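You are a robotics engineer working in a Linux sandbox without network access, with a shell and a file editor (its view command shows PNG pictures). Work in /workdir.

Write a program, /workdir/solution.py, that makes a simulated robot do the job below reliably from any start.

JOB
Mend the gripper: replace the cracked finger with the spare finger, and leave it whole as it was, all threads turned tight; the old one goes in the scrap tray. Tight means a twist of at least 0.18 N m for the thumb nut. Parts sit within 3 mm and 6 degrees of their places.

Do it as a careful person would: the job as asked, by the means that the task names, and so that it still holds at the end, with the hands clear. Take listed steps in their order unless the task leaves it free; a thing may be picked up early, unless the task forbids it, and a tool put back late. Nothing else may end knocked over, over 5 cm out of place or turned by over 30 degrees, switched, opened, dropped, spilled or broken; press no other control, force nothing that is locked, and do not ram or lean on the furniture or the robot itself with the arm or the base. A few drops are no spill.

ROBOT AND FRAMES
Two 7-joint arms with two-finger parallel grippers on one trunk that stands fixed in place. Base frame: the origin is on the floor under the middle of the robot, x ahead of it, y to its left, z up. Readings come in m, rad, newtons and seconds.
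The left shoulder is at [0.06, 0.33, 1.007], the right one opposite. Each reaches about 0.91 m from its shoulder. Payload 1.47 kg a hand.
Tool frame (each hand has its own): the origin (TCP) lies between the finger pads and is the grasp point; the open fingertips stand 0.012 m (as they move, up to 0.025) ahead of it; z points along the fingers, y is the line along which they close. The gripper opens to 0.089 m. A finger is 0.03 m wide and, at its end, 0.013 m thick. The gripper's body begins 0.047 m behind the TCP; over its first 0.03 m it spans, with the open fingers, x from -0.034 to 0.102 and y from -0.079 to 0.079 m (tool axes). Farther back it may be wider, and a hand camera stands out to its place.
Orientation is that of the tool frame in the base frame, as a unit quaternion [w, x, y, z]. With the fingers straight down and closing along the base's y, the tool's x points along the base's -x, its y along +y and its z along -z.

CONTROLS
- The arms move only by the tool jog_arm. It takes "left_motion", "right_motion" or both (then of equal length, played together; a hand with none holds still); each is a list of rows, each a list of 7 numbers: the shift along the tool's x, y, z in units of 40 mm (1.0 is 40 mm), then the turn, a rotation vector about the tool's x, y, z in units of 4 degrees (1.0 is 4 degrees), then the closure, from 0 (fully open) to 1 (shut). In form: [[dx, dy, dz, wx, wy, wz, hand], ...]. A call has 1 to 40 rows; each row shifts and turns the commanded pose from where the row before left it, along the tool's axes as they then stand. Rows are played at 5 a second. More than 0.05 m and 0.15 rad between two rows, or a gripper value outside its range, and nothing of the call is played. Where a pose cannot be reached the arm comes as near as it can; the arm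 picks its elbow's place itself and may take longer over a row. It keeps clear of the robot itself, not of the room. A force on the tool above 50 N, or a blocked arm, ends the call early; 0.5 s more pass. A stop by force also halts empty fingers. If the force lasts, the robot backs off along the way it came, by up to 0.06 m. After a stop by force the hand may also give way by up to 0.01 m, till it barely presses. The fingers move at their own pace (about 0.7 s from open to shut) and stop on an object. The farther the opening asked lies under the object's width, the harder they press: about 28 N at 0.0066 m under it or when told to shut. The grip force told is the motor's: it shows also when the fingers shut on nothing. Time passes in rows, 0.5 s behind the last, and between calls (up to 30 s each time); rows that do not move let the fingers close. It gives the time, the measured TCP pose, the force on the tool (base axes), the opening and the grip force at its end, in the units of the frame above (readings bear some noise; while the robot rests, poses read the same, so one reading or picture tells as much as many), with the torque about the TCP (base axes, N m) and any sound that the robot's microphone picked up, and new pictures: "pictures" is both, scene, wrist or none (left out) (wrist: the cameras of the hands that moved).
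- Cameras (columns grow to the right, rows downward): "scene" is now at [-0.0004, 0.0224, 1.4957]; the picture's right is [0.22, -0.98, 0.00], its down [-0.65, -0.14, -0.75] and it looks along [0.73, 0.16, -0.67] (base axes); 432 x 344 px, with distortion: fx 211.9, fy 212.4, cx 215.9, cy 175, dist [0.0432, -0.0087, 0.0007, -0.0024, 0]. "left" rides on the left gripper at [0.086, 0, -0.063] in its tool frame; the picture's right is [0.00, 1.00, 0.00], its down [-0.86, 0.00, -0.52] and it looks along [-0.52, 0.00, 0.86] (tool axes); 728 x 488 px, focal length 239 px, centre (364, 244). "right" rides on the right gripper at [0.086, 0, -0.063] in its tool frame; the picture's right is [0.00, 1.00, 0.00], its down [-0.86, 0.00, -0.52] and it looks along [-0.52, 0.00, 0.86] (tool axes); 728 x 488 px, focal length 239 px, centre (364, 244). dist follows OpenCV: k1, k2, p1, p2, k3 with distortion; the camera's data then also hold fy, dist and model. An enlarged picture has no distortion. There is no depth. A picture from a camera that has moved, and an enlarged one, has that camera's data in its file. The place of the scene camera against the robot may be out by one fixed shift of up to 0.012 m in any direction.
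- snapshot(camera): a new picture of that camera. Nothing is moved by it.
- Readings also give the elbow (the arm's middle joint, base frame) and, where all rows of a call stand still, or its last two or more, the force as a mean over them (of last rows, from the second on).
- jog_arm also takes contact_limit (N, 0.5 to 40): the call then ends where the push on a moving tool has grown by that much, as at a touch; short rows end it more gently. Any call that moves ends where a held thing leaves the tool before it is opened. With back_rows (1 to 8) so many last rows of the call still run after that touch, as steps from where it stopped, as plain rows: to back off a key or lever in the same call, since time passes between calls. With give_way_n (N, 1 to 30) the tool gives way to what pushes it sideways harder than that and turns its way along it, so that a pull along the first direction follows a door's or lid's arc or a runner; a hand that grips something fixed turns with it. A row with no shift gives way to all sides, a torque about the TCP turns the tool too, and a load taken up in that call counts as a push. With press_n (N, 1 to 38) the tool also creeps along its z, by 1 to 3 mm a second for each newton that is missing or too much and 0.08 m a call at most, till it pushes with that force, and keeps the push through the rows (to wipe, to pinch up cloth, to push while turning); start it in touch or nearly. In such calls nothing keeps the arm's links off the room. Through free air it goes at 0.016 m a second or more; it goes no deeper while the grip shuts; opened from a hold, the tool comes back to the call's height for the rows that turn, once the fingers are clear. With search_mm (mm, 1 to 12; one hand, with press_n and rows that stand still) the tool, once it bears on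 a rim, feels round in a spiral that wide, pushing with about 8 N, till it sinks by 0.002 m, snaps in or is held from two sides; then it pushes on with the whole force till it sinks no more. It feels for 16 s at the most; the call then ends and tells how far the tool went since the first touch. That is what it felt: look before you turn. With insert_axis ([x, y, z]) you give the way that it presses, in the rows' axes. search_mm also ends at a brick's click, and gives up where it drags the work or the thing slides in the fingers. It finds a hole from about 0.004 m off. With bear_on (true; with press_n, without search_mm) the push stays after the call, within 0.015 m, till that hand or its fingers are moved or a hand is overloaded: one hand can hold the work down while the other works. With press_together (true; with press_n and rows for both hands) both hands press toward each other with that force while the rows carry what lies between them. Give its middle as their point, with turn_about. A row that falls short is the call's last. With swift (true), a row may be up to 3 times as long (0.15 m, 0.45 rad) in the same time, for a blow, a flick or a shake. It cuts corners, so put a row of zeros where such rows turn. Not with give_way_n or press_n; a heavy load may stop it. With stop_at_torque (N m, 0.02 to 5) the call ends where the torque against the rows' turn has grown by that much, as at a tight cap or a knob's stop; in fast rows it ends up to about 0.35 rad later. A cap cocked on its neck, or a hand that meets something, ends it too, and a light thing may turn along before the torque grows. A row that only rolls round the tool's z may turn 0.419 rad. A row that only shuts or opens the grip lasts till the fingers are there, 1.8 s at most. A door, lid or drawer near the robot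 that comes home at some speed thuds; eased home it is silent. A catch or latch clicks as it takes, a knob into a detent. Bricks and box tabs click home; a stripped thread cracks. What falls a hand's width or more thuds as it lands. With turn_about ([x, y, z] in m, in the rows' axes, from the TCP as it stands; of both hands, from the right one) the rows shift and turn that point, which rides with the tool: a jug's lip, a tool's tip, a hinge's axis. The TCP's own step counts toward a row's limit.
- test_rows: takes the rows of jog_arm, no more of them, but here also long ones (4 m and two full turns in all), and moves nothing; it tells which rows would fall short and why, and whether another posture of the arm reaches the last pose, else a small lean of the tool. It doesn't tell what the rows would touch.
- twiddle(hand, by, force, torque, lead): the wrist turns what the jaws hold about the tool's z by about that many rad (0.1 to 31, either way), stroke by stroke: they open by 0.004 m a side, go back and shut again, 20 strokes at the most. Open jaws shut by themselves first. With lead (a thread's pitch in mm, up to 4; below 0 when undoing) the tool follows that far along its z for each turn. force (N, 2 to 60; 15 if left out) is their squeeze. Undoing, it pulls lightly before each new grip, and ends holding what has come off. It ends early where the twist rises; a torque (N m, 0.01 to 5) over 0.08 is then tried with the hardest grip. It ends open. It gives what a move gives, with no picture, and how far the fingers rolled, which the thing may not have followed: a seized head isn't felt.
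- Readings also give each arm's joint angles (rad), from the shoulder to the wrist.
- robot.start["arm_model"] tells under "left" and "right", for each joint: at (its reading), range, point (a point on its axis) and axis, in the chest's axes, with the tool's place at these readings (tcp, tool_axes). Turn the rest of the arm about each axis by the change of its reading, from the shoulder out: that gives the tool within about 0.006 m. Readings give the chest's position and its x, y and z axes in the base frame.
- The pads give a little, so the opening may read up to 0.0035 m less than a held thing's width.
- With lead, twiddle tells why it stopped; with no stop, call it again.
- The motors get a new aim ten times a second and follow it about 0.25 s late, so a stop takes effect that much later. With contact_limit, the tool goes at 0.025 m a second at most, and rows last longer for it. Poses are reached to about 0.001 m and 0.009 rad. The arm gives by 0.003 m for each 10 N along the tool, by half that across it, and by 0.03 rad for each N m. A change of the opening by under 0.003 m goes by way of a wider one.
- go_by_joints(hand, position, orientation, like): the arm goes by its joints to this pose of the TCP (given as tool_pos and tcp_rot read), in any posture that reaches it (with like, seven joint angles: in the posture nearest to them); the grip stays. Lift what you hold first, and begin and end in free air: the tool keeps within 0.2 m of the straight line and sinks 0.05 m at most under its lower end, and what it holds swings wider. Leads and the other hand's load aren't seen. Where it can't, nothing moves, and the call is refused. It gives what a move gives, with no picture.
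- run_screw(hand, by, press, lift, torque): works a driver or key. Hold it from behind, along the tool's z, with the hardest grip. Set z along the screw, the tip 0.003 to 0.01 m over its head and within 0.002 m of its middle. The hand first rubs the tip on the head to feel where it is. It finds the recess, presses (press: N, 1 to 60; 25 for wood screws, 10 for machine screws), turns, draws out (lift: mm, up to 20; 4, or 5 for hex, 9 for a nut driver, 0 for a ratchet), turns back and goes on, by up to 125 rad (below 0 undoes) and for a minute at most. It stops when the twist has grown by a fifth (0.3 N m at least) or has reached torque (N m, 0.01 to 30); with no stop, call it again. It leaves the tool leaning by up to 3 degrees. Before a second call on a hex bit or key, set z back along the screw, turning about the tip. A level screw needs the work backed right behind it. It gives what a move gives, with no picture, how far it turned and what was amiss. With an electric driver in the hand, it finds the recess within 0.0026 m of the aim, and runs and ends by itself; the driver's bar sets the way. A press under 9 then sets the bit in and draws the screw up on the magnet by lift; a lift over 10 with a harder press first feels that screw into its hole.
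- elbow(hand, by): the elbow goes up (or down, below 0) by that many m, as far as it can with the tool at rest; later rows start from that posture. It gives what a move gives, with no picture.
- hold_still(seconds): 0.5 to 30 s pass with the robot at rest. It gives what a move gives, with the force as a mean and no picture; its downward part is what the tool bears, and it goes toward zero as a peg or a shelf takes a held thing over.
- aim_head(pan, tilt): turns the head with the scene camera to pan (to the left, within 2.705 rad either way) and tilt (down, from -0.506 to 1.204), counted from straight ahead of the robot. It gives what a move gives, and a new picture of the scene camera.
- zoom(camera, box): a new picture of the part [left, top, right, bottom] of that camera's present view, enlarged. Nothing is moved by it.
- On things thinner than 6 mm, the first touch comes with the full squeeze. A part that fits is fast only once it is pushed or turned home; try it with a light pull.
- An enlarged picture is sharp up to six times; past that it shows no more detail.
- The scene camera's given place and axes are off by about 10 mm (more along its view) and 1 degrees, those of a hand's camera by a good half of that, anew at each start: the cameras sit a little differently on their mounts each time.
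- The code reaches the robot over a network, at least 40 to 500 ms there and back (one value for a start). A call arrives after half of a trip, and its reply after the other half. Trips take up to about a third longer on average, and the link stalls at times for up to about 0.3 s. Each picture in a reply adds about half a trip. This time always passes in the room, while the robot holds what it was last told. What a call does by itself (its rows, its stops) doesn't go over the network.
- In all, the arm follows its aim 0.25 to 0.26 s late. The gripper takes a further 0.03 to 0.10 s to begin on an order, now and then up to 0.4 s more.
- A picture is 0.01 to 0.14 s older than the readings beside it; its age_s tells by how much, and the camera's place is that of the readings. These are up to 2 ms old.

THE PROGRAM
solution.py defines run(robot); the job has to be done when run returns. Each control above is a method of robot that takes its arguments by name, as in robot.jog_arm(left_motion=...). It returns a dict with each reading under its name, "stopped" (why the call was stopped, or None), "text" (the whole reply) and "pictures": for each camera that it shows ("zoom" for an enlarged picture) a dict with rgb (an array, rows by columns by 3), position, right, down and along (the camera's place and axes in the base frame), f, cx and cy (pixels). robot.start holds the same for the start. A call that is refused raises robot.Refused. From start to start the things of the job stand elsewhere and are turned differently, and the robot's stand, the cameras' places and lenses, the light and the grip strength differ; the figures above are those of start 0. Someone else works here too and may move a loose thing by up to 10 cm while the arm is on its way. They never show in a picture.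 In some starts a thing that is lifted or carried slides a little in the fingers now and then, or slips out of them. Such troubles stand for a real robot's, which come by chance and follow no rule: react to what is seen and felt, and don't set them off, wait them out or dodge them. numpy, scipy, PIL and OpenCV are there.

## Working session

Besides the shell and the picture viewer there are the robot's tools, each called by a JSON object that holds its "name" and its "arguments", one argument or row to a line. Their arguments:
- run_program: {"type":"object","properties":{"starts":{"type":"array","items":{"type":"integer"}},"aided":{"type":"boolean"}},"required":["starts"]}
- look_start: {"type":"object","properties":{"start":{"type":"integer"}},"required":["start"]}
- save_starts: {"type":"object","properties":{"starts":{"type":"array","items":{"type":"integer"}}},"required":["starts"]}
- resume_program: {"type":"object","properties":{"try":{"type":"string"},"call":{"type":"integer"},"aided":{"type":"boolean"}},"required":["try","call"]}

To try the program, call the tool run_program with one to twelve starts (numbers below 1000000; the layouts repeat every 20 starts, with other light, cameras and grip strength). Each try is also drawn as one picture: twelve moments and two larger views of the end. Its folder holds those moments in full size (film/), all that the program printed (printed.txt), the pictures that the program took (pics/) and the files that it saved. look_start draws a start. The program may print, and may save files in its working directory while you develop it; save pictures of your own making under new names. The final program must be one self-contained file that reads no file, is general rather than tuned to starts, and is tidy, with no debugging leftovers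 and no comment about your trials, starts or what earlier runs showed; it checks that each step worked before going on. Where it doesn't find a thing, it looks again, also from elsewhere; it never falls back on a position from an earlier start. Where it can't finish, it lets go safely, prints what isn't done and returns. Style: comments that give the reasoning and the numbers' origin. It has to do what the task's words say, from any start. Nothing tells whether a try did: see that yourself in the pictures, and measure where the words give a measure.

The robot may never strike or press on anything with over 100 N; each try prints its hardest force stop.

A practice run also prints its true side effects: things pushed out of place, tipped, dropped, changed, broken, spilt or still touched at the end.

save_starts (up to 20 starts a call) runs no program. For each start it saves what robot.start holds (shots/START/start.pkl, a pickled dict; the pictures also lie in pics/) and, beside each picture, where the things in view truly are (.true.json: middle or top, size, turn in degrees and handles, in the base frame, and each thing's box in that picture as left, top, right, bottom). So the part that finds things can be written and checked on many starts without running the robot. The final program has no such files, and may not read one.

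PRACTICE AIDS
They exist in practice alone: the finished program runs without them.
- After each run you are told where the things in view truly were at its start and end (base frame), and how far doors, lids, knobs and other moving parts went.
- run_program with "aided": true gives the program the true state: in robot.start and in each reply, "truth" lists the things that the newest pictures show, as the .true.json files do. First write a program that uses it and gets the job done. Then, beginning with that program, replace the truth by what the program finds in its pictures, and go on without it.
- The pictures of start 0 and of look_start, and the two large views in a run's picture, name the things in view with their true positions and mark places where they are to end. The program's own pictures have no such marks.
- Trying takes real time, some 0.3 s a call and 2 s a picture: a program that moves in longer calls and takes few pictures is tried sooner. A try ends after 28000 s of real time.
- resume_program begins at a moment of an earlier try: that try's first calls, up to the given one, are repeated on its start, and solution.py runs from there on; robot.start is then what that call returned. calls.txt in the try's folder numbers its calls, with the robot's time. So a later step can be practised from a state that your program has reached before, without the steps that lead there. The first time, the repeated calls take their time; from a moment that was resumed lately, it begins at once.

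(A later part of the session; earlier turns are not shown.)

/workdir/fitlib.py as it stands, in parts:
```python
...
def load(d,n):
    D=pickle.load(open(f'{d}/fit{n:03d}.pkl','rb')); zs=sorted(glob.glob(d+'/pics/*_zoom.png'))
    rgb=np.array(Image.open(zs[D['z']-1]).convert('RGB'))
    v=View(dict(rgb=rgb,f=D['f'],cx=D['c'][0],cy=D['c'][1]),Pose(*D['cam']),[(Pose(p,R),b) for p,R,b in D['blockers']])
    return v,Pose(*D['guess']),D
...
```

```bash
cd /workdir && cat src/60_bench.py
```

```text
# ---------------------------------------------------------------- looking round the bench

BENCH_HEIGHT = 0.74  # a first guess only: the fixture, once measured, gives the true one
GOOD_FIT = 0.58      # share of an outline on edges: a true fit has about 0.9, a chance one under 0.45
SURE_FIT = 0.72


class Bench:
    """Knows where the things lie, looks for them, and moves the hands among them."""

    def __init__(self, robot):
        self.robot = robot
        self.arms = [Arm(robot, "left"), Arm(robot, "right")]
        self.whole = fixture(sides=(-1, 1))  # as it is to be,
        self.fixture = self.whole            # and, once the side is known, without the loose parts
        self.tray = tray()
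        self.nut = thumb_nut()
        self.collar = collar()
        self.old = finger("cracked finger", "grey")
        self.spare = finger("spare finger", "orange")
        self.side = None    # of the cracked finger: 1 is the fixture's left, -1 its right
        self.sightings = 1  # of the fixture, so far

    @property
    def stud(self):
        """The pose on the bench under the cracked finger's stud."""
        return self.fixture.pose @ Pose((0, self.side * STUD_Y, 0))

    def on_bench(self, point):
        return np.array([*point[:2], self.fixture.pose.p[2]])

    def things(self, but=None):
        for arm in self.arms:
            if arm.part:
                arm.part.pose = arm.pose @ arm.hold
        everything = (self.fixture, self.tray, self.nut, self.collar, self.old, self.spare)
        return [thing for thing in everything if thing.pose and thing is not but]

    def terrain(self, but=None):
        return Terrain(self.fixture.pose, self.things(but))

    def parking(self, but):
        """The terrain for a part that is put aside: it must not lie where the new finger will cover it."""
        return Terrain(self.fixture.pose, [self.whole, *self.things(but)])

    def blockers(self, but=None):
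        return [(thing.pose, thing.boxes) for thing in self.things(but)]

    def nearest_arm(self, point):
        return min(self.arms, key=lambda arm: np.linalg.norm(point - arm.shoulder))

    def seat(self, part):
        """The part's pose on the stud; for the nut, where it rests on the thread's first turn."""
        height = {self.nut: NUT_SEAT + THREAD, self.collar: COLLAR_SEAT}.get(part, FINGER_SEAT)
        return self.stud.shifted(height * UP)

    def on_stud(self, pose):
        return np.linalg.norm((pose.p - self.stud.p)[:2]) < 0.004 and pose.p[2] - self.stud.p[2] > 0.04

    # -- moving

    def rest(self, arm):
        """Takes a hand out of the way: high, and a little outside its shoulder."""
        if not arm.resting:
            goal = downward(arm.shoulder + (0.32, arm.sign * 0.06, 0.04), arm.sign * 0.2)
            if self.fixture.pose:
                self.fly(arm, goal)
            else:
                arm.move(*arm.way_to(goal)[1:])
            arm.resting = True

    def safe_heights(self, arm, way):
        """For these poses, the heights that keep hand and load 0.008 over all that is known.

        Away from its start the hand also stays over the height of the tray: someone may have moved it.
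        """
        terrain = self.terrain(but=arm.part)
        body = hand_body(round(arm.opening, 3))
        if arm.part:
            body = np.vstack([body, arm.hold(arm.part.body)])
        heights = []
        for pose in way:
            unseen = self.tray.height * min(1.0, pose.apart(way[0])[0] / 0.15 + (arm.part is None))
            rise = max(terrain.depth(pose(body), 0.012), self.fixture.pose.p[2] + unseen - pose(body)[:, 2].min())
            heights.append(pose.p[2] + rise + 0.008)
        heights = ndimage.maximum_filter1d(heights, 3)
        return np.minimum(np.maximum.accumulate(heights), np.maximum.accumulate(heights[::-1])[::-1])  # no dips

    def clear(self, arm):
        """Raises the hand out from among the things."""
        rise = self.safe_heights(arm, [arm.pose])[0] - arm.pose.p[2]
        if rise > 0.004:
            arm.move(arm.raised(rise))

    def fly(self, arm, goal):
        """Goes to goal, or as low over it as is safe. A load is kept low, so it has not far to fall."""
        way = arm.way_to(goal)
        way = [Pose([*pose.p[:2], height if arm.part else max(height, pose.p[2])], pose.R)
               for pose, height in zip(way, self.safe_heights(arm, way))]
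        if not arm.move(*way, *[goal] * bool(goal.p[2] > way[-1].p[2])):
            arm.feel(arm.raised(0.02))
            raise Trouble(f"the {arm.side} arm was stopped on its way")

    def go(self, arm, goal, opening=None):
        """Flies one hand to goal, with the other out of the way and, if asked, the fingers set."""
        for other in self.arms:
            if other is not arm:
                self.rest(other)
        if opening and abs(arm.opening - opening) > 0.003:
            self.clear(arm)
            arm.set_fingers(opening)
        self.fly(arm, goal)

    def overlook(self, arm, point):
        """Brings the hand's camera about 0.24 over a point of the bench, leaning out if that is beyond the arm."""
        bearing, terrain = arm.bearing(point), self.terrain(but=arm.part)
        poses = [(back + lean, downward(level(self.on_bench(point), bearing)((-back, 0, 0.17)), bearing, 0.1 + lean))
                 for back in np.arange(0, 0.4, 0.04) for lean in (back, 2 * back)]
        pose, _ = cheapest(poses, lambda pose: arm.strain(pose) + terrain.crowding(pose(hand_body(WIDEST)), (0.02,)))
        if pose:
            self.go(arm, pose)
            if not arm.part:
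                arm.calibrate()

    # -- measuring

    def measure(self, arm, thing, guesses):
        """Fits the thing in enlarged pictures and returns its pose, or None if it is not there.

        Each guess is a pose, the frame in which that may be shifted and turned, and by how much.
        The likeliest come first; a later one must fit clearly better.
        """
        blockers = self.blockers(None if thing is self.fixture else thing)
        best, to_beat, pictured = None, GOOD_FIT, None
        for pose, frame, doubt in guesses:
            if pictured is None or pose.apart(pictured)[0] > 0.01:
                view, pictured = arm.look(padded(pose(thing.outline[:, 0]), max(doubt[:3]) + 0.004), blockers), pose
            fitted, share = fit_outline(view, carried(thing.edges(pose), frame.inverse()), frame, doubt)
            pose = fitted @ frame.inverse() @ pose
            sunk = self.fixture.pose.p[2] - pose(thing.body)[:, 2].min()
            if share > to_beat and (thing is self.fixture or (sunk < 0.005 and colour_fit(view, thing.spots, pose) >= 0.5)):
                best, to_beat = pose, share + 0.07
                if share > SURE_FIT:
                    break
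        return best

    def guesses_near(self, part, pose):
        """The ways in which a part may lie within a few mm of this pose."""
        swivel = 0.3 * abs(np.sin(pose.tilt)) if part.round else 0.09
        if self.on_stud(pose):  # there it can only sit higher, tip and swivel
            pose = level(pose.p, pose.yaw)
            yield pose, pose, (0.002, 0.002, 0.006, 0.06, 0.15, swivel)
            yield pose, pose, (0.002, 0.002, 0.012, 0.06, 0.25, 8 * swivel)
            return
        middle = pose(part.middle)
        frame, rise = level(middle, pose.yaw), self.terrain(but=part).depth(middle[None], 0)
        floor = middle + rise * UP if rise < 0.006 else self.on_bench(middle)
        yield part.lying(part.settled(pose.R), floor), frame, (0.007, 0.007, 0.0009, 0.008, 0.008, swivel)
        yield pose, frame, (0.008, 0.008, 0.012, 0.3, 0.25, swivel)  # it leans on something

    def guesses_round(self, arm, part, middle, reach):
        """Guesses for a loose part: its last place, then any attitude on the bench or on the fixture."""
        if part.pose:
            yield from self.guesses_near(part, part.pose)
        view = arm.look(blockers=self.blockers(part))
        floors = [(self.on_bench(middle), reach), (self.fixture.pose((0, 0, COLLAR_SEAT - 0.004)), 0.09)]
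        for (centre, reach), tilt in itertools.product(floors, part.rests):
            for guess, score in itertools.islice(sweep(view, part, part.attitudes(tilt), centre, reach), 2):
                if score > 0.15:
                    yield from self.guesses_near(part, guess)

    def inspect(self, arm):
        """Measures how the held part sits. Between the pads it can slide in x and z and pivot about y."""
        pivot = arm.pose @ Pose((0, 0, tip_reach(arm.opening) - 0.005))
        pose = self.measure(arm, arm.part, [(arm.pose @ arm.hold, pivot, (far, 0.0006, far, 0.01, 50 * far, 0.01))
                                            for far in (0.005, 0.012)])
        if pose:
            arm.hold = arm.pose.inverse() @ pose
        return pose is not None

    def align(self, arm):
        """Corrects the hand's place by the fixture in its picture: the reading is only good to a mm."""
        seen = self.measure(arm, self.fixture, [(self.fixture.pose, self.fixture.pose, [0.003] * 3 + [0.008] * 3)])
        if seen:
            top = self.stud((0, 0, STUD_TOP))
            error = seen(self.fixture.pose.inverse()(top)) - top
            self.sightings += 1  # the fixture's place is the mean of all sightings
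            self.fixture.pose = self.fixture.pose.shifted(error / self.sightings)
            arm.pose = arm.pose.shifted(error / self.sightings - error)

    # -- finding

    def find_fixture(self):
        """Finds the fixture from the head, then measures it with the nearer hand."""
        picture = self.robot.start["pictures"]["scene"]
        for pan in (None, 0.0, 0.7, -0.7):
            if pan is not None:
                for arm in self.arms:
                    self.rest(arm)
                picture = self.robot.aim_head(pan=pan, tilt=0.8)["pictures"]["scene"]
            if self.spot_fixture(View(picture)) and self.measure_fixture():
                return
        raise Trouble("the gripper to be mended was not found")

    def spot_fixture(self, view):
        """The head's picture gives the fixture to about 0.04; its fingers face the robot."""
        bearing = np.arctan2(view.camera.R[1, 2], view.camera.R[0, 2])
        middle = level((0, 0, BENCH_HEIGHT), bearing)((0.65, 0, 0))
        attitudes = [level(np.zeros(3), bearing + turn) for turn in np.radians(np.arange(-75, 76, 3))]
        rough, _ = next(sweep(view, self.fixture, attitudes, middle, 0.5, 0.003))
        box = view.frame(padded(rough(self.fixture.outline[:, 0]), 0.12))
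        near = View(self.robot.zoom(camera="scene", box=box)["pictures"]["zoom"])
        pose, score = next(sweep(near, self.fixture, attitudes, rough.p, 0.08, 0.002))
        self.fixture.pose = pose if score > 0.2 else None
        return score > 0.2

    def measure_fixture(self):
        rough = self.fixture.pose
        arm = self.nearest_arm(rough.p)
        self.overlook(arm, rough((-0.02, 0, 0)))
        view = arm.look()
        attitudes = [level(np.zeros(3), rough.yaw + turn) for turn in np.radians(np.arange(-12, 13, 2))]
        guess, _ = next(sweep(view, self.fixture, attitudes, rough.p, 0.07))
        self.fixture.pose = guess
        pose = self.measure(arm, self.fixture, [(guess, guess, (0.005, 0.005, 0.008, 0.008, 0.008, 0.04))])
        self.whole.pose = pose and level(pose((0, 0, STUD_TOP)) - STUD_TOP * UP, pose.yaw)
        if pose is None:
            return False

        # The sound finger is orange like the spare; the cracked one has faded to grey.
        spots = [spot for spot in self.spare.spots if spot[1][0] < -0.02]
        orange = {side: colour_fit(view, spots, pose @ Pose((0, side * STUD_Y, FINGER_SEAT))) for side in (-1, 1)}
        sound = max(orange, key=orange.get)
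        if orange[sound] - orange[-sound] < 0.4:
            raise Trouble("it cannot be seen which finger is the cracked one")
        self.fixture, self.side = fixture(sides=(sound,)), -sound
        self.fixture.pose = self.whole.pose
        self.old.pose, self.collar.pose = self.seat(self.old), self.seat(self.collar)
        self.nut.pose = self.stud.shifted(NUT_SEAT * UP)
        return True

    def spot(self, arm, thing, middle, reach):
        """Looks for a loose thing this far round a point, from where the hand is. Tells whether it was seen."""
        if thing is self.tray:
            pose = self.spot_tray(arm.look(blockers=self.blockers(thing)), middle, reach)
        else:
            pose = self.measure(arm, thing, self.guesses_round(arm, thing, middle, reach))
        thing.pose = pose or thing.pose
        return pose is not None

    def spot_tray(self, view, middle, reach):
        """For the tray the sweep's 2 or 3 mm will do. Half hidden, it is given the benefit of its last place."""
        attitudes = [level(np.zeros(3), yaw) for yaw in np.radians(np.arange(0, 180, 3))]
        pose, score = next(sweep(view, self.tray, attitudes, self.on_bench(middle), reach))
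        if self.tray.pose:
            _, unmoved = next(sweep(view, self.tray, [Pose(np.zeros(3), self.tray.pose.R)], self.tray.pose.p, 0.003))
            if unmoved > 0.75 * score:
                pose = self.tray.pose
        return pose if score > 0.25 else None

    def review(self, arm):
        """Looks again at the loose things near the hand: one may have been moved to where it is to go."""
        for thing in self.things(but=self.fixture):
            if thing is not arm.part and not self.on_stud(thing.pose) and np.linalg.norm(thing.pose.p - arm.pose.p) < 0.2:
                self.spot(arm, thing, thing.pose.p, 0.12)

    def find(self, thing, arm):
        """Looks for a loose thing from where the hand is, from over its last place, then all over the bench."""
        places = [thing.pose.p] if thing.pose else []
        places += [self.fixture.pose((x, y, 0)) for x in (-0.02, -0.16, 0.12) for y in (0, -0.2, 0.2, -0.4, 0.4)]
        if self.spot(arm, thing, arm.pose.p, 0.25):
            return
        for place in places:
            looker = arm if arm.part else self.nearest_arm(place)
            self.overlook(looker, place)
            if self.spot(looker, thing, place, 0.25):
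                return
        raise Trouble(f"the {thing.name} was not found")
```

```bash
cd /workdir && cat src/70_job.py
```

```text
# ---------------------------------------------------------------- the job

# Where a part may be taken. ASIDE is met anywhere below the fixture, BENCH only upright and in the open.
ASIDE, BENCH, TRAY, STUD = "aside", "on the bench", "in the scrap tray", "on the stud"
DETOUR = 3.0  # the cost of setting a part down on the way, to grip it anew or with the other hand
TIGHT = 0.28  # N m: half as much again as the 0.18 asked for


def held_as(part, tool):
    """The part's pose in the tool frame. A ring's spin cannot be seen, so it is counted from the hand."""
    hold = tool.inverse() @ part.pose
    return hold.nudged((0, 0, 0, 0, 0, part.round * np.arctan2(hold.R[1, 0], -hold.R[1, 1])))


def righted(part, hold):
    """How a part held like this is best set down: a cost, and its pose over a point of the bench.

    If the hand cannot lean far enough to bring it upright, it is let go as near to that as may be.
    It then tips onto its next face, and the next grip takes it further.
    """
    turn, options = swing(-UP, hold.R[:, 2]), []
    for slant in np.minimum(np.linalg.norm(turn), np.linspace(MAX_SLANT, FREE_SLANT, 4)):
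        pose = part.lying(rot(swing(hold.R.T @ rot(slant * unit(turn)) @ -UP, UP)))
        drop = max(0.0, 0.001 - (pose @ hold.inverse())(hand_body(0.03))[:, 2].min())
        options.append((6 * pose.tilt + 120 * drop, pose.shifted(drop * UP)))
    return min(options, key=lambda option: option[0])


class Job(Bench):
    """The steps of the repair."""

    # -- planning

    def pinches(self, arm, part):
        """Where the part may be pinched: (cost, a frame there with y along the closing line, the width)."""
        _, y, z = part.pose.R.T
        flat = abs(z[2]) > 0.8
        for rank, (point, width) in enumerate(part.grips):
            if part.round and flat:
                lines = [np.cross(z, rot((arm.bearing(part.pose.p) + turn) * UP)[:, 0]) for turn in np.arange(-2, 2.1, 0.4)]
            elif part.round:
                lines = [np.cross(z, UP), np.cross(UP, z)]
            else:
                lines, width = ((y, -y), width) if flat else ((z, -z), part.height)
            for closing in map(unit, lines):
                ahead = unit(np.cross(closing, UP))
                yield 0.6 * rank, Pose(part.pose(point), np.column_stack([ahead, closing, np.cross(ahead, closing)])), width

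    def grasps(self, arm, part):
        """Ways to grip the part: (cost, (arm, tool pose, the part's width))."""
        body = part.pose(part.body)
        for cost, pinch, width in self.pinches(arm, part):
            underside = body[np.linalg.norm(body - pinch.p, axis=1) < 0.02, 2].min()
            corners = np.array([(x, y, 0) for x in (-0.015, 0.015) for y in (-width / 2, width / 2)])
            for lean, aside in itertools.product((0, 0.2, -0.2, 0.4, -0.4), (0, 0.005, -0.005, 0.01, -0.01)):
                # The fingertips pass the pinch point by 0.01, or till their corner is 0.002 over the part's underside.
                tips = pinch @ downward(np.zeros(3), 0, lean) @ Pose((aside, 0, 0))
                depth = min(0.01, (tips(corners)[:, 2].min() - underside - 0.002) / np.cos(tips.slant))
                if depth > 0.005 * abs(np.sin(part.pose.tilt)) - 0.002:
                    tool = tips @ Pose((0, 0, depth - tip_reach(width)))
                    total = cost + 3 * abs(lean) + 40 * abs(aside) + 100 * max(0.0, 0.004 - depth)
                    total += arm.strain(tool.shifted(0.025 * UP)) + 0.3 * min(1.0, sum(arm.pose.apart(tool)))
                    if part.round and self.on_stud(part.pose):
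                        total += abs(wrap(tool.yaw - self.stud.yaw))
                    yield total, (arm, tool, width)

    def places(self, part, hold, goal):
        """Poses in which the part may be set down, with their costs."""
        if goal == STUD:
            # Held far from its hole, a finger would pivot between the pads instead of sliding on.
            if abs(hold.inverse()((0, 0, 0.02))[0]) < 0.045:
                for turn in (0, 0.4, -0.4, np.pi) if part.round else (0,):
                    yield min(abs(turn), 0.5), self.seat(part).nudged((0, 0, 0, 0, 0, turn))
        elif goal == TRAY:
            turns = np.add.outer((0, np.pi), (0, 0.25, -0.25, 0.5, -0.5)).ravel()
            for x, y, turn in itertools.product((0, 0.012, -0.012), (0, 0.012, -0.012, 0.024, -0.024), turns):
                middle = self.tray.pose.nudged((x, y, 0.004, 0, 0, turn))
                yield 10 * np.hypot(x, y) + 0.3 * abs(np.sin(turn)), middle @ part.lying(np.eye(3))
        else:
            # Beside or before the fixture, near by, and handy for the arm that takes the part on.
            taker = self.nearest_arm(self.tray.pose.p if part is self.old else self.stud.p)
            _, attitude = righted(part, hold)
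            turns = np.arange(-2, 2.1, 0.4) if part.round else np.arange(-np.pi, np.pi, np.pi / 8)
            for x, y in itertools.product(np.arange(-0.1, 0.061, 0.02), np.arange(-0.3, 0.301, 0.02)):
                point = self.fixture.pose((x, y, 0))
                cost = 3 * np.linalg.norm((point - part.pose(part.middle))[:2]) + 4 * max(0.0, -0.05 - x)
                for turn in turns:
                    yaw = taker.bearing(point) + turn
                    onward = taker.strain(downward(point + 0.06 * UP, yaw - turn * part.round))
                    yield cost + onward, level(point, yaw) @ attitude

    def plan_place(self, arm, part, hold, goal, terrain):
        """The best tool pose for setting the part down, and its cost; None if there is none."""
        hand = hand_body(round(part.grips[0][1] + 0.014, 3))
        to_tool = hold.inverse()

        def extra_cost(place):
            tool = place @ to_tool
            cost = arm.strain(tool.shifted(0.025 * UP))
            if goal in (STUD, TRAY):
                cost += tool.slant if tool.slant < FREE_SLANT else np.inf
            if goal != STUD and cost < np.inf:
                cost += terrain.crowding(place(part.body), (0.004, 0.008, 0.014) if goal == TRAY else (0.02, 0.03, 0.045))
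            return cost + terrain.crowding(tool(hand[hand[:, 2] < 0.015] if goal == STUD else hand)) if cost < np.inf else cost

        place, cost = cheapest(self.places(part, hold, goal), extra_cost)
        return place and place @ to_tool, cost

    def plan_grasp(self, part, goal):
        """The grip that best serves to take the part to its goal: arm, tool pose, width and opening."""
        terrain = self.terrain(but=part)

        def room(tool, width):
            """The fingers' opening, wide if there is room for that, and what it costs."""
            options = [(0.0, width + 0.016), (0.5, width + 0.007)]
            return cheapest(options, lambda opening: terrain.crowding(tool(hand_body(round(opening, 3)))))

        def extra_cost(grasp):
            arm, tool, width = grasp
            cost, hold = room(tool, width)[1], held_as(part, tool)
            if cost < np.inf and part.pose.tilt > FREE_SLANT:
                cost += righted(part, hold)[0]
            elif cost < np.inf and goal in (STUD, TRAY):
                cost += min(DETOUR, self.plan_place(arm, part, hold, goal, terrain)[1])
            return cost

        arms = [self.nearest_arm(self.stud.p)] if part.round and self.on_stud(part.pose) else self.arms
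        grasp, _ = cheapest([option for arm in arms for option in self.grasps(arm, part)], extra_cost)
        if grasp is None:
            raise Trouble(f"the {part.name} lies where no hand can grip it")
        return *grasp, room(*grasp[1:])[0]

    # -- picking and placing

    def pick(self, part, goal):
        """Grips the part and lifts it clear. Returns the arm that holds it, or None."""
        arm, tool, width, opening = self.plan_grasp(part, goal)
        grip = part.pose.inverse() @ tool
        if not arm.calibrated:
            self.overlook(arm, tool.p)
        self.go(arm, tool.shifted(0.015 * UP), opening)
        if self.on_stud(part.pose):
            self.align(arm)
        self.find(part, arm)
        tool = part.pose @ grip
        if not arm.is_over(tool, 0.005, 0.12):  # it has been moved: plan anew
            return None

        start = arm.pose
        if not arm.lower(tool):
            if arm.pose.p[2] - tool.p[2] > 0.004:  # it came down on something
                arm.move(arm.raised(start.p[2] - arm.pose.p[2]))
                return None
            arm.move(arm.raised(0.0015))
            tool = arm.pose
        if arm.grip(part, held_as(part, tool), width):
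            if self.lift(arm):
                return arm
            arm.feel(tool)
        arm.set_fingers(opening)
        self.clear(arm)
        return None

    def lift(self, arm):
        """Draws the held part off its stud, or out from under the fixture's fingers. Tells whether it came."""
        part, terrain = arm.part, self.terrain(but=arm.part)
        body = part.pose(part.body)
        if self.on_stud(part.pose):
            return arm.feel(arm.raised(self.stud.p[2] + STUD_TOP + 0.004 - body[:, 2].min()))
        if terrain.depth(body, 0.004) > 0.035:
            both = np.vstack([body, arm.pose(hand_body(round(arm.opening, 3)))]) + 0.003 * UP
            shifts = [(far, self.stud.R @ way * far) for far in (0.01, 0.02, 0.03, 0.045, 0.07) for way in spokes(8)]
            shift, _ = cheapest(shifts, lambda shift: terrain.crowding(both + shift, (0.006,)))
            if shift is not None:
                arm.feel(arm.raised(0.003), arm.raised(0.003).shifted(shift))
        return arm.feel(arm.raised(0.008))

    def place(self, arm, goal):
        """Sets the held part down at its goal or, if this grip does not allow that, on the bench."""
        part = arm.part
        for attempt in range(10):
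            if not self.inspect(arm) and goal == STUD:
                goal = BENCH
            if goal in (STUD, TRAY):
                tool, cost = self.plan_place(arm, part, arm.hold, goal, self.terrain(but=part))
                goal = goal if cost < DETOUR else BENCH
            if goal in (ASIDE, BENCH):
                tool, _ = self.plan_place(arm, part, arm.hold, goal, self.parking(but=part))
            if tool is None:
                raise Trouble(f"there is no room to set the {part.name} down")
            # The chamfers take up about 2 mm; the arm itself is good to 1 mm.
            if attempt and arm.is_over(tool, *((0.0012, 0.025) if goal == STUD else (0.01, 0.15))):
                if self.set_down(arm, tool, goal):
                    break
                self.lift(arm)
                continue
            self.go(arm, tool)
            if goal == STUD:
                self.align(arm)
            elif goal == TRAY:
                self.find(self.tray, arm)
            else:
                self.review(arm)
        else:
            raise Trouble(f"the {part.name} could not be set down {goal}")
        part.pose = arm.pose @ arm.hold
        arm.set_fingers(arm.opening + 0.014)
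        self.clear(arm)
        if goal == STUD:
            self.align(arm)
        self.find(part, arm)

    def set_down(self, arm, tool, goal):
        """Lowers the held part to this tool pose. Tells whether it got there."""
        height = (tool @ arm.hold).p[2]

        def gap():
            if goal == STUD:
                self.align(arm)
                self.inspect(arm)
            return (arm.pose @ arm.hold).p[2] - height

        arm.lower(tool.shifted(-0.002 * (goal == STUD) * UP))
        left = gap()
        if goal == STUD and arm.part is self.spare and 0.004 < left < 0.012:  # on the dowel, which leaves less play
            arm.wiggle_down()
            left = gap()
        return left < 0.004

    def lies(self, part, goal):
        """Whether the part, as last seen, is at its goal."""
        body = part.pose(part.body)
        if goal == ASIDE:
            return body[:, 2].min() - self.stud.p[2] < 0.02
        if goal == BENCH:
            return part.pose.tilt < 0.1 and self.parking(but=part).crowding(body, (0.01,)) == 0
        if goal == TRAY:
            return np.all(np.abs(self.tray.pose.inverse()(body)) < (0.074, 0.054, 0.028))
        # Until it is clamped, a finger tips forward by 5 degrees and its hole stands 0.003 high.
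        offset = self.seat(part).inverse() @ part.pose
        return (self.on_stud(part.pose) and offset.p[2] < 0.0045 and offset.tilt < 0.14
                and (part.round or abs(offset.yaw) < 0.06))

    def bring(self, part, goal):
        """Takes the part to its goal, fetching it anew as often as it is moved or slips."""
        for _ in range(16):
            if self.lies(part, goal):
                return
            try:
                arm = self.unscrew() if part is self.nut and self.on_stud(part.pose) else self.pick(part, goal)
                if arm:
                    self.place(arm, goal)
            except Slipped as slip:
                print(f"The {part.name} slipped out; looking for it.")
                self.recover(part, *slip.args)
        raise Trouble(f"the {part.name} could not be put {goal}")

    def recover(self, part, arm):
        part.pose = arm.pose @ arm.hold
        if self.on_stud(part.pose):
            part.pose = self.seat(part)
        self.clear(arm)
        arm.set_fingers(0.06)
        self.find(part, arm)

    # -- the thread

    def nut_rise(self, arm):
        """Brings the hand over the nut and measures how far that stands over its tight place."""
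        self.go(arm, downward(self.nut.pose((0, 0, 0.045)), self.stud.yaw), 0.042)
        guess = self.stud.shifted((NUT_SEAT + THREAD / 2) * UP)
        for _ in range(3):
            self.align(arm)
            pose = self.measure(arm, self.nut, [(guess, guess, (0.0004, 0.0004, 0.007, 0.02, 0.02, 0))])
            if pose:
                rise = pose((0, 0, self.nut.height))[2] - self.nut.height - self.stud.p[2] - NUT_SEAT
                self.nut.pose = self.stud.shifted((NUT_SEAT + rise) * UP)
                return rise
            arm.move(arm.raised(0.01))
        raise Trouble("the thumb nut is not seen on its stud")

    def straddle_nut(self, arm):
        """Lowers the fingers over the nut's whole height, so that it cannot work out of them."""
        tool = downward(self.nut.pose((0, 0, tip_reach(0.026))), self.stud.yaw)
        arm.lower(tool)
        return held_as(self.nut, tool)

    def unscrew(self):
        """Undoes the nut, measuring its height every few turns. Returns the arm that holds it free."""
        arm = self.nearest_arm(self.stud.p)
        for _ in range(10):
            left = THREAD - self.nut_rise(arm)
            hold = self.straddle_nut(arm)
            if left > 0.0005:
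                arm.twiddle(-min(15, 2 * np.pi * left / PITCH), 0.5)
                if arm.opening > 0.03:  # else it has come off and is still held
                    continue
            # The thread's last turn only lets go of a nut that is drawn up while it is turned.
            if arm.grip(self.nut, hold, 0.026):
                for turn in (-0.7, -0.7, -0.7, 0):
                    if self.lift(arm):
                        return arm
                    arm.move(arm.pose.nudged((0, 0, -0.0008, 0, 0, turn)))
            arm.set_fingers(0.042)
        raise Trouble("the thumb nut does not come undone")

    def tighten(self):
        """Runs the nut down until it stands at its tight height and has twice in a row borne the twist."""
        arm, borne = self.nearest_arm(self.stud.p), 0
        for _ in range(10):
            rise = self.nut_rise(arm)
            if borne >= 2 and rise < 0.0006:
                return
            self.straddle_nut(arm)
            stopped = arm.twiddle(min(15, 2 * np.pi * max(0.0, rise) / PITCH + 6), TIGHT)
            borne = borne + 1 if "rose to the torque" in stopped else 0
        raise Trouble("the thumb nut could not be turned tight")

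    # -- all of it

    def survey(self):
        self.find_fixture()
        for thing in (self.tray, self.spare):
            self.find(thing, next(arm for arm in self.arms if not arm.resting))

    def fit_spare(self):
        """Nut and collar, if they fell under the old finger, are fetched out before the new one covers them."""
        self.bring(self.nut, BENCH)
        self.bring(self.collar, BENCH)
        self.bring(self.spare, STUD)

    def steps(self):
        return [("find the gripper, the scrap tray and the spare finger", self.survey),
                ("take the thumb nut off", lambda: self.bring(self.nut, ASIDE)),
                ("take the collar off", lambda: self.bring(self.collar, ASIDE)),
                ("put the cracked finger in the scrap tray", lambda: self.bring(self.old, TRAY)),
                ("fit the spare finger", self.fit_spare),
                ("put the collar on", lambda: self.bring(self.collar, STUD)),
                ("put the thumb nut on", lambda: self.bring(self.nut, STUD)),
                ("turn the thumb nut tight", self.tighten)]

    def stand_back(self):
        """Sets down what a hand still holds and takes both hands clear."""
        for arm in self.arms:
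            for step in ([lambda: self.place(arm, BENCH)] if arm.part else []) + [lambda: self.rest(arm)]:
                try:
                    step()
                except (Trouble, Slipped, self.robot.Refused) as why:
                    print(f"The {arm.side} hand could not stand back as planned: {why}")


def run(robot):
    job = Job(robot)
    for arm in job.arms:
        arm.calibrate()
    steps = job.steps()
    try:
        while steps:
            steps[0][1]()
            steps.pop(0)
        print("The gripper is mended.")
    except (Trouble, robot.Refused) as why:
        print(f"Stopped, as {why}. Not done: {'; '.join(name for name, _ in steps)}.")
    job.stand_back()
```

```bash
cd /workdir && wc -l runs/023_start7/log.txt runs/023_start10/log.txt && grep -v '^\[.*\]   ' runs/023_start7/log.txt | cut -c1-220 | head -150
```

```text
  182 runs/023_start7/log.txt
  250 runs/023_start10/log.txt
  432 total
[  1    0.0] = calibrate left True [ 85.4  -1.4 -55.2]
[  2    0.0] = calibrate right True [ 90.7  -2.5 -64.2]
[  5   14.7] = calibrate right True [ 90.7  -2.5 -64.2]
[  7   14.7] = measure right gripper  0.96 0.98 s0.21 s0.40 s0.40 0.75 [657.1   0.3 740. ] y-0.1 t0.1
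[  7   14.7] > find scrap tray right
[  8   14.7] = spot_tray   0.25 s0.28 [-87.8 130.1   0. ] y78.1 t0.0
[  8   14.7] > find spare finger right
[ 10   14.7] = measure right spare finger  s0.45 0.90 [ -26.7 -157.3   -0.8] y-67.4 t0.3
[ 10   14.7] > bring thumb nut aside
[ 10   14.7] > unscrew
[ 13   23.2] = measure right gripper  0.91 [ 0.4 36.3 -1.2] y-0.0 t0.3
[ 14   23.2] = measure right thumb nut  1.00 [-0.1 -0.3 67.6] y-0.0 t0.3
[ 14   23.2] = nut_rise right -0.36
[ 20   97.9] = measure right gripper  0.92 [ 0.4 35.6  1. ] y-0.0 t0.3
[ 21   97.9] = measure right thumb nut  1.00 [-0.  -0.1 70.4] y-0.0 t0.3
[ 21   97.9] = nut_rise right 2.44
[ 27  173.4] = measure right gripper  0.92 [ 0.7 36.5 -0.9] y-0.0 t0.3
[ 28  173.4] = measure right thumb nut  1.00 [-0.2  0.1 72.7] y0.0 t0.3
[ 28  173.4] = nut_rise right 4.7
[ 34  221.1] = measure right gripper  0.93 [ 0.1 36.8  0.6] y0.1 t0.3
[ 35  221.1] = measure right thumb nut  1.00 [-0.1  0.  74.2] y0.0 t0.4
[ 35  221.1] = nut_rise right 6.24
[ 41  233.0] > place right aside
[ 42  233.0] = measure right thumb nut  0.72 [-0.5  0.2 81. ] y40.0 t0.3
[ 42  233.0] = inspect right True [-0.2  0.  25. ] pitch 0.1
[ 44  236.7] = measure right spare finger  0.85 [ -26.3 -157.1    0.3] y-67.1 t0.1
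[ 45  236.7] = measure right thumb nut  0.76 [  40.3 -101.7   32.9] y39.7 t0.3
[ 45  236.7] = inspect right True [-0.2  0.  25. ] pitch 0.2
[ 48  239.2] = measure right spare finger  0.75 0.77 s0.10 s0.09 s0.10 s0.08 s0.03 s0.02 s0.04 s0.03 None
[ 49  239.2] = measure right thumb nut  0.78 [  59.8 -106.1   14.8] y39.3 t0.1
[ 49  239.2] = inspect right True [-0.2  0.  25. ] pitch 0.1
[ 52  248.0] > find thumb nut right
[ 53  248.0] = measure right thumb nut  0.95 [  60.8 -104.4    1.2] y39.3 t0.1
[ 53  248.0] > bring collar aside
[ 53  248.0] > pick collar aside
[ 53  248.0] = plan_grasp collar aside right [-0.1 -0.  87.5] y3.4 t180.0 open 0.039
[ 55  251.1] = measure right gripper  0.92 [-0.3 36.6  0.6] y0.0 t0.2
[ 55  251.1] > find collar right
[ 56  251.1] = measure right collar  0.85 [-0.8  0.  59.5] y-0.0 t3.8
[ 59  259.3] > place right aside
[ 60  259.3] = measure right collar  1.00 [ 1.5 -1.3 82.8] y3.4 t0.6
[ 60  259.3] = inspect right True [ 1.5  0.  25.3] pitch -3.4
[ 62  263.7] = measure right thumb nut  1.00 [  61.  -102.4    0.1] y39.3 t0.1
[ 63  263.7] = measure right spare finger  0.85 [ -26.3 -156.3   -0.2] y-67.4 t0.2
[ 64  263.7] = measure right collar  0.89 [  59.7 -181.6   37.9] y-36.0 t0.2
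[ 64  263.7] = inspect right True [ 1.7  0.  25.1] pitch -3.4
[ 67  272.3] > find collar right
[ 68  272.3] = measure right collar  0.94 [  60.9 -185.     0.3] y-35.9 t0.0
[ 68  272.3] > bring cracked finger in the scrap tray
[ 68  272.3] > pick cracked finger in the scrap tray
[ 68  272.3] = plan_grasp cracked finger in the scrap tray right [-29.   -0.1  75.5] y-0.0 t180.0 open 0.036
[ 70  276.5] = measure right gripper  0.89 [ 0.9 35.5  0.3] y0.1 t0.1
[ 70  276.5] > find cracked finger right
[ 71  276.5] = measure right cracked finger  0.99 [-0.2  0.4 50.5] y0.1 t3.6
[ 74  287.2] > place right in the scrap tray
[ 75  287.2] = measure right cracked finger  0.81 [ 0.5  2.  86.9] y-0.2 t3.3
[ 75  287.2] = inspect right True [28.2  0.2 26.3] pitch 0.4
[ 76  290.7] > find scrap tray right
[ 77  290.7] = spot_tray   0.25 s0.24 s0.20 None
[ 79  295.1] = spot_tray   0.25 s0.26 s0.20 [-88.  130.1   0.4] y78.1 t0.0
[ 80  295.1] = measure right cracked finger  0.86 [-65.  149.  147.3] y39.8 t5.7
[ 80  295.1] = inspect right True [28.2  0.1 26.3] pitch 0.3
[ 81  300.5] > find scrap tray right
[ 82  300.5] = spot_tray   0.25 s0.24 s0.21 None
[ 84  304.7] = spot_tray   0.25 s0.26 s0.21 [-88.  130.1   0.4] y78.1 t0.0
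[ 85  304.7] = measure right cracked finger  0.77 [-64.5 150.5 144.8] y40.0 t5.3
[ 85  304.7] = inspect right True [28.2  0.1 26.3] pitch 0.3
[ 86  310.0] > find scrap tray right
[ 87  310.0] = spot_tray   0.25 s0.24 s0.21 None
[ 89  314.1] = spot_tray   0.25 s0.26 s0.21 [-88.  130.1   0.4] y78.1 t0.0
[ 90  314.1] = measure right cracked finger  0.81 [-65.  148.  145.8] y39.6 t5.6
[ 90  314.1] = inspect right True [28.2  0.  26.4] pitch 0.3
[ 91  319.4] > find scrap tray right
[ 92  319.4] = spot_tray   0.25 s0.24 s0.21 None
[ 94  323.7] = spot_tray   0.25 s0.26 s0.20 [-88.  130.1   0.4] y78.1 t0.0
[ 95  323.7] = measure right cracked finger  0.90 [-63.8 150.3 144.3] y40.0 t5.7
[ 95  323.7] = inspect right True [28.2  0.  26.4] pitch 0.3
[ 96  328.9] > find scrap tray right
[ 97  328.9] = spot_tray   0.25 s0.25 s0.20 None
[ 99  333.2] = spot_tray   0.25 s0.26 s0.22 [-88.  130.1   0.4] y78.1 t0.0
[100  333.2] = measure right cracked finger  0.80 [-65.4 148.6 146.1] y40.3 t5.1
[100  333.2] = inspect right True [28.3  0.  26.3] pitch 0.3
[101  338.8] > find scrap tray right
[102  338.8] = spot_tray   0.25 s0.23 s0.21 None
[104  343.2] = spot_tray   0.25 s0.26 s0.20 [-88.  130.1   0.4] y78.1 t0.0
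[105  343.2] = measure right cracked finger  0.81 [-63.5 149.2 145. ] y39.9 t5.6
[105  343.2] = inspect right True [28.2  0.  26.4] pitch 0.3
[106  348.8] > find scrap tray right
[107  348.8] = spot_tray   0.25 s0.24 s0.21 None
[109  353.4] = spot_tray   0.25 s0.26 s0.20 [-88.  130.1   0.4] y78.1 t0.0
[110  353.4] = measure right cracked finger  0.86 [-62.8 152.1 144.8] y40.2 t5.5
[110  353.4] = inspect right True [28.3 -0.  26.4] pitch 0.3
[111  358.1] > find scrap tray right
[112  358.1] = spot_tray   0.25 s0.24 s0.20 None
[114  362.6] = spot_tray   0.25 s0.26 s0.21 [-88.  130.1   0.4] y78.1 t0.0
[115  362.6] = measure right cracked finger  0.82 [-66.7 151.  147. ] y40.2 t5.3
[115  362.6] = inspect right True [28.3 -0.  26.3] pitch 0.3
[116  368.2] > find scrap tray right
[117  368.2] = spot_tray   0.25 s0.24 s0.22 None
[119  372.3] = spot_tray   0.25 s0.26 s0.20 [-88.  130.1   0.4] y78.1 t0.0
[120  372.3] = measure right cracked finger  0.87 [-63.3 150.4 146.4] y40.0 t5.4
[120  372.3] = inspect right True [28.3 -0.  26.4] pitch 0.3
[121  377.2] > find scrap tray right
[122  377.2] = spot_tray   0.25 s0.25 s0.20 None
[124  381.6] = spot_tray   0.25 s0.26 s0.21 [-88.  130.1   0.4] y78.1 t0.0
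[124  381.6] > place right on the bench
[125  381.6] = measure right cracked finger  0.87 [-67.3 149.3 144.3] y39.8 t5.9
[125  381.6] = inspect right True [28.3 -0.  26.4] pitch 0.3
[127  388.8] = measure right thumb nut  0.99 [  62.6 -104.3    0.3] y39.3 t0.1
[128  388.8] = measure right collar  0.63 0.72 [  57.1 -187.     5.5] y-35.9 t0.6
[129  388.8] = measure right spare finger  0.82 [ -24.7 -159.1    0.1] y-67.2 t0.1
[130  388.8] = measure right cracked finger  0.88 [ -82.6 -157.7   38.2] y-66.7 t3.0
[130  388.8] = inspect right True [27.3  0.2 27.5] pitch -2.4
[133  398.4] > find cracked finger right
[134  398.4] = measure right cracked finger  0.81 [ -88.3 -159.2    0.1] y-67.1 t0.2
[135  403.5] stud [657.1 -35.8 739.6] -0.12473662029927453
```

```bash
cd /workdir && grep -v '^\[.*\]   ' runs/023_start10/log.txt | cut -c1-220 | sed -n '1,12p;50,110p'; ls runs/023_start7 runs/023_start7/pics | head -120
```

```text
[  1    0.0] = calibrate left True [ 83.    0.6 -58.5]
[  2    0.0] = calibrate right True [ 97.   -0.7 -71.7]
[  5   14.9] = calibrate left True [ 83.    0.6 -58.5]
[  7   14.9] = measure left gripper  0.97 0.98 s0.22 s0.36 s0.43 0.89 [657.2  -0.2 740.3] y0.1 t0.0
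[  7   14.9] > find scrap tray left
[  8   14.9] = spot_tray   0.25 s0.46 [  4.7 276.9   0. ] y-0.1 t0.0
[  8   14.9] > find spare finger left
[ 15   14.9] = measure left spare finger  0.34 s0.08 s0.30 0.33 0.61 s0.17 0.28 0.13 s0.31 0.27 0.14 s0.18 0.00 0.13 [ 3.3 72.2 44.2] y2.6 t9.2
[ 15   14.9] > bring thumb nut aside
[ 15   14.9] > unscrew
[ 19   39.1] = measure right gripper  0.87 [ 0.5 37.6 -0.7] y-0.1 t0.3
[ 20   39.1] = measure right thumb nut  0.97 [-0.1 -0.1 68.1] y0.0 t0.6
[ 81  291.0] > find cracked finger left
[ 82  291.0] = measure left cracked finger  1.00 [ 0.2  0.8 49.9] y0.7 t2.6
[ 85  302.2] > place left in the scrap tray
[ 86  302.2] = measure left cracked finger  0.89 [ 0.9 -1.  84.1] y0.6 t2.8
[ 86  302.2] = inspect left True [28.9  0.  26.6] pitch 0.1
[ 87  307.2] > find scrap tray left
[ 88  307.2] = spot_tray   0.25 s0.41 s0.41 [  4.4 276.5   0.4] y-0.1 t0.0
[ 89  307.2] = measure left cracked finger  0.89 [ 39.8 277.2  37.9] y-0.2 t0.4
[ 89  307.2] = inspect left True [29.1  0.  26.6] pitch 0.1
[ 92  315.6] > find cracked finger left
[ 93  315.6] = measure left cracked finger  0.96 [ 40.9 278.4   4.2] y-0.0 t0.0
[ 93  315.6] > bring thumb nut on the bench
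[ 93  315.6] > bring collar on the bench
[ 93  315.6] > bring spare finger on the stud
[ 93  315.6] > pick spare finger on the stud
[ 93  315.6] = plan_grasp spare finger on the stud left [-24.9  72.4  73.7] y3.2 t175.8 open 0.036
[ 94  319.3] > find spare finger left
[101  319.3] = measure left spare finger  s0.18 0.10 0.08 s0.09 s0.13 s0.09 s0.25 0.45 0.83 s0.10 s0.16 0.00 0.30 s0.12 [ 5.7 72.2 45.9] y1.0 t4.9
[111  343.9] > pick spare finger on the stud
[111  343.9] = plan_grasp spare finger on the stud left [-23.4  73.   75.5] y0.3 t179.9 open 0.036
[112  345.3] > find spare finger left
[121  345.3] = measure left spare finger  s0.26 0.21 0.33 s0.21 0.27 0.33 s0.26 0.57 0.82 s0.11 s0.16 0.31 0.30 s0.11 None
[122  356.7] = calibrate left True [ 83.    0.6 -58.5]
[130  356.7] = measure left spare finger  s0.14 s0.14 s0.20 0.10 0.06 s0.18 0.10 0.27 s0.14 s0.12 s0.16 0.00 0.30 s0.14 [ 6.9 69.8 60. ] y-0.1 t0.0
[130  356.7] > pick spare finger on the stud
[130  356.7] = plan_grasp spare finger on the stud left [-22.1  69.8  87. ] y-0.1 t180.0 open 0.036
[131  366.7] > find spare finger left
[140  366.7] = measure left spare finger  s0.21 0.28 0.36 s0.18 0.20 0.15 s0.24 0.50 0.53 s0.10 s0.16 0.29 0.43 s0.12 [ 3.4 71.3 41.7] y1.1 t7.3
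[140  366.7] > pick spare finger on the stud
[140  366.7] = plan_grasp spare finger on the stud left [-24.6  71.3  70.3] y1.2 t178.9 open 0.036
[141  377.2] > find spare finger left
[149  377.2] = measure left spare finger  s0.19 0.17 0.33 s0.16 0.09 0.14 s0.25 0.56 0.90 s0.11 s0.18 0.22 0.22 s0.11 None
[150  387.3] = calibrate left True [ 83.    0.6 -58.5]
[158  387.3] = measure left spare finger  s0.17 0.12 0.27 s0.16 0.18 0.34 s0.16 0.40 0.59 s0.11 s0.16 0.27 0.26 s0.13 [18.3 65.7 61.3] y1.1 t13.1
[158  387.3] > pick spare finger on the stud
[158  387.3] = plan_grasp spare finger on the stud left [-48.5  69.1  95.4] y2.6 t169.4 open 0.042
[160  400.7] > find spare finger left
[163  400.7] = measure left spare finger  0.37 0.65 s0.05 s0.04 s0.07 s0.04 s0.27 0.45 0.93 [-1.5 72.1 50.4] y0.4 t2.5
[163  400.7] > pick spare finger on the stud
[163  400.7] = plan_grasp spare finger on the stud left [-30.7  71.9  75.3] y0.4 t180.0 open 0.036
[165  409.3] > find spare finger left
[172  409.3] = measure left spare finger  s0.21 0.27 0.26 s0.15 0.07 0.12 s0.25 0.49 0.52 s0.10 s0.18 0.25 0.48 s0.10 None
[173  419.9] = calibrate left True [ 83.    0.6 -58.5]
[179  419.9] = measure left spare finger  s0.19 0.15 0.12 s0.18 0.06 0.25 s0.16 0.51 0.49 s0.12 s0.20 0.27 0.43 s0.13 [ 3.  67.9 59.9] y0.2 t0.0
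[179  419.9] > pick spare finger on the stud
[179  419.9] = plan_grasp spare finger on the stud left [-36.   67.8  86.9] y0.2 t180.0 open 0.036
[180  430.1] > find spare finger left
[181  430.1] = measure left spare finger  0.51 0.86 [-1.1 71.  48.5] y0.1 t1.0
[191  447.8] > pick spare finger on the stud
[191  447.8] = plan_grasp spare finger on the stud left [-26.7  71.3  77. ] y0.1 t179.9 open 0.036
[192  449.1] > find spare finger left
[199  449.1] = measure left spare finger  s0.24 0.33 0.32 s0.17 0.33 0.40 s0.25 0.47 0.57 s0.11 s0.17 0.37 0.35 s0.12 None
[200  458.9] = calibrate left True [ 83.    0.6 -58.5]
[207  458.9] = measure left spare finger  s0.19 0.19 0.28 s0.18 0.06 0.10 s0.15 0.47 0.51 s0.11 s0.18 0.30 0.24 s0.13 [ 4.  68.5 59.9] y0.2 t0.0
[207  458.9] > pick spare finger on the stud
[207  458.9] = plan_grasp spare finger on the stud left [-35.   68.4  86.9] y0.2 t180.0 open 0.036
[208  469.0] > find spare finger left
[215  469.0] = measure left spare finger  s0.21 0.23 0.30 s0.19 0.09 0.14 s0.25 0.52 0.72 s0.10 s0.19 0.33 0.31 s0.12 [ 1.8 70.5 47.9] y-0.2 t4.9
[219  486.8] > pick spare finger on the stud
[219  486.8] = plan_grasp spare finger on the stud left [-27.1  72.8  75.2] y-0.1 t175.2 open 0.036
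[220  488.1] > find spare finger left
runs/023_start7:
calls.txt
film
film.png
fit001.jpg
fit001.pkl
fit002.jpg
fit002.pkl
fit007.jpg
fit007.pkl
fit010.jpg
fit010.pkl
fit013.jpg
fit013.pkl
fit014.jpg
fit014.pkl
fit020.jpg
fit020.pkl
fit021.jpg
fit021.pkl
fit027.jpg
fit027.pkl
fit028.jpg
fit028.pkl
fit034.jpg
fit034.pkl
fit035.jpg
fit035.pkl
fit042.jpg
fit042.pkl
fit044.jpg
fit044.pkl
fit045.jpg
fit045.pkl
fit047.jpg
fit047.pkl
fit047b.jpg
fit047b.pkl
fit049.jpg
fit049.pkl
fit053.jpg
fit053.pkl
fit055.jpg
fit055.pkl
fit056.jpg
fit056.pkl
fit060.jpg
fit060.pkl
fit062.jpg
fit062.pkl
fit063.jpg
fit063.pkl
fit064.jpg
fit064.pkl
fit068.jpg
fit068.pkl
fit070.jpg
fit070.pkl
fit071.jpg
fit071.pkl
fit075.jpg
fit075.pkl
fit080.jpg
fit080.pkl
fit085.jpg
fit085.pkl
fit090.jpg
fit090.pkl
fit095.jpg
fit095.pkl
fit100.jpg
fit100.pkl
fit105.jpg
fit105.pkl
fit110.jpg
fit110.pkl
fit115.jpg
fit115.pkl
fit120.jpg
fit120.pkl
fit125.jpg
fit125.pkl
fit127.jpg
fit127.pkl
fit128.jpg
fit128.pkl
fit128b.jpg
fit128b.pkl
fit129.jpg
fit129.pkl
fit130.jpg
fit130.pkl
fit134.jpg
fit134.pkl
log.txt
pics
printed.txt
solution.py

runs/023_start7/pics:
000_left.json
000_left.png
000_right.json
000_right.png
000_scene.json
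000_scene.png
001_zoom.json
001_zoom.png
002_zoom.json
002_zoom.png
003_zoom.json
003_zoom.png
008_right.json
008_right.png
009_zoom.json
009_zoom.png
010_right.json
010_right.png
011_right.json
011_right.png
```

```bash
cd /workdir && ls runs/023_start7/pics | grep -E 'right.png|left.png' | head -30 | tr '\n' ' '; cat mont.py; cat ed.py; cat runs/023_start10/printed.txt | tail
```

```text
000_left.png 000_right.png 008_right.png 010_right.png 011_right.png 059_right.png 091_right.png 093_right.png 096_right.png 099_right.png 102_right.png 104_right.png 107_right.png 110_right.png 113_right.png 115_right.png 118_right.png 121_right.png 124_right.png 126_right.png 129_right.png 132_right.png 135_right.png 137_right.png 140_right.png 142_right.png import sys,cv2,numpy as np
def mont(out,files,cols=2,scale=1.0):
    ims=[cv2.imread(f) if isinstance(f,str) else f for f in files]
    H=max(i.shape[0] for i in ims);W=max(i.shape[1] for i in ims)
    o=[]
    for f,i in zip(files,ims):
        c=np.zeros((H,W,3),np.uint8);c[:i.shape[0],:i.shape[1]]=i
        if scale!=1: c=cv2.resize(c,None,fx=scale,fy=scale,interpolation=cv2.INTER_AREA)
        if isinstance(f,str): cv2.putText(c,f.split('/')[-1][:-4],(3,14),0,0.45,(255,255,0),1)
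        o.append(c)
    while len(o)%cols: o.append(np.zeros_like(o[0]))
    cv2.imwrite(out,np.vstack([np.hstack(o[i:i+cols]) for i in range(0,len(o),cols)]))
if __name__=='__main__':
    mont('v/m.png',sys.argv[3:],int(sys.argv[1]),float(sys.argv[2]))
import glob
def sub(old,new,count=1):
    hits=[f for f in glob.glob('/workdir/src/*.py')+['/workdir/devtail.py'] if old in open(f).read()]
    assert len(hits)==1,(hits,old)
    s=open(hits[0]).read(); assert s.count(old)==count,(s.count(old),old)
    open(hits[0],'w').write(s.replace(old,new))
Stopped, as the spare finger could not be put on the stud. Not done: fit the spare finger; put the collar on; put the thumb nut on; turn the thumb nut tight.
```

```bash
cd /workdir && python3 mont.py 2 0.7 runs/023_start7/pics/008_right.png runs/023_start7/pics/010_right.png runs/023_start7/pics/091_right.png runs/023_start7/pics/093_right.png; python3 - <<'E'
import json
d=json.load(open('/workdir/shots/7/pics/000_scene.true.json')) if __import__('os').path.exists('/workdir/shots/7/pics/000_scene.true.json') else None
print(d)
E
ls shots/7 shots/7/pics
```

```text
{'time_s': 0.0, 'things': [{'name': 'orange finger', 'centre': [0.62, 0.036, 0.794], 'size': [0.026, 0.097, 0.012], 'yaw': -90.0, 'tilt': 0, 'foot_top_z': [0.788, 0.8], 'box': [220, 171, 225, 184]}, {'name': 'clamp collar', 'centre': [0.657, 0.036, 0.804], 'size': [0.023, 0.023, 0.008], 'yaw': -90.0, 'tilt': 0, 'foot_top_z': [0.8, 0.808]}, {'name': 'spare finger', 'centre': [0.616, -0.16, 0.746], 'size': [0.026, 0.097, 0.012], 'yaw': -157.0, 'tilt': 0, 'foot_top_z': [0.74, 0.752], 'box': [251, 181, 269, 189]}, {'name': 'clamp collar', 'centre': [0.657, -0.036, 0.804], 'size': [0.023, 0.023, 0.008], 'yaw': -90.0, 'tilt': 0, 'foot_top_z': [0.8, 0.808]}, {'name': 'thumb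 nut', 'centre': [0.657, 0.036, 0.817], 'size': [0.026, 0.026, 0.018], 'yaw': -90.0, 'tilt': 0, 'foot_top_z': [0.808, 0.826], 'box': [221, 165, 226, 170]}, {'name': 'thumb nut', 'centre': [0.657, -0.036, 0.817], 'size': [0.026, 0.026, 0.018], 'yaw': -90.0, 'tilt': 0, 'foot_top_z': [0.808, 0.826], 'box': [235, 166, 240, 171]}, {'name': 'cracked finger', 'centre': [0.621, -0.036, 0.794], 'size': [0.026, 0.097, 0.012], 'yaw': -90.0, 'tilt': 0, 'foot_top_z': [0.788, 0.8], 'box': [234, 172, 240, 184]}, {'name': 'scrap tray', 'top': [0.572, 0.096, 0.744], 'size': [0.1, 0.14], 'yaw': 169.0}, {'name': 'scrap tray', 'centre': [0.572, 0.096, 0.754], 'size': [0.11, 0.15, 0.028], 'yaw': -11.0, 'tilt': 0, 'foot_top_z': [0.74, 0.768], 'box': [195, 175, 227, 200]}]}
shots/7:
pics
start.pkl

shots/7/pics:
000_left.json
000_left.png
000_left.true.json
000_right.json
000_right.png
000_right.true.json
000_scene.json
000_scene.png
000_scene.true.json
```

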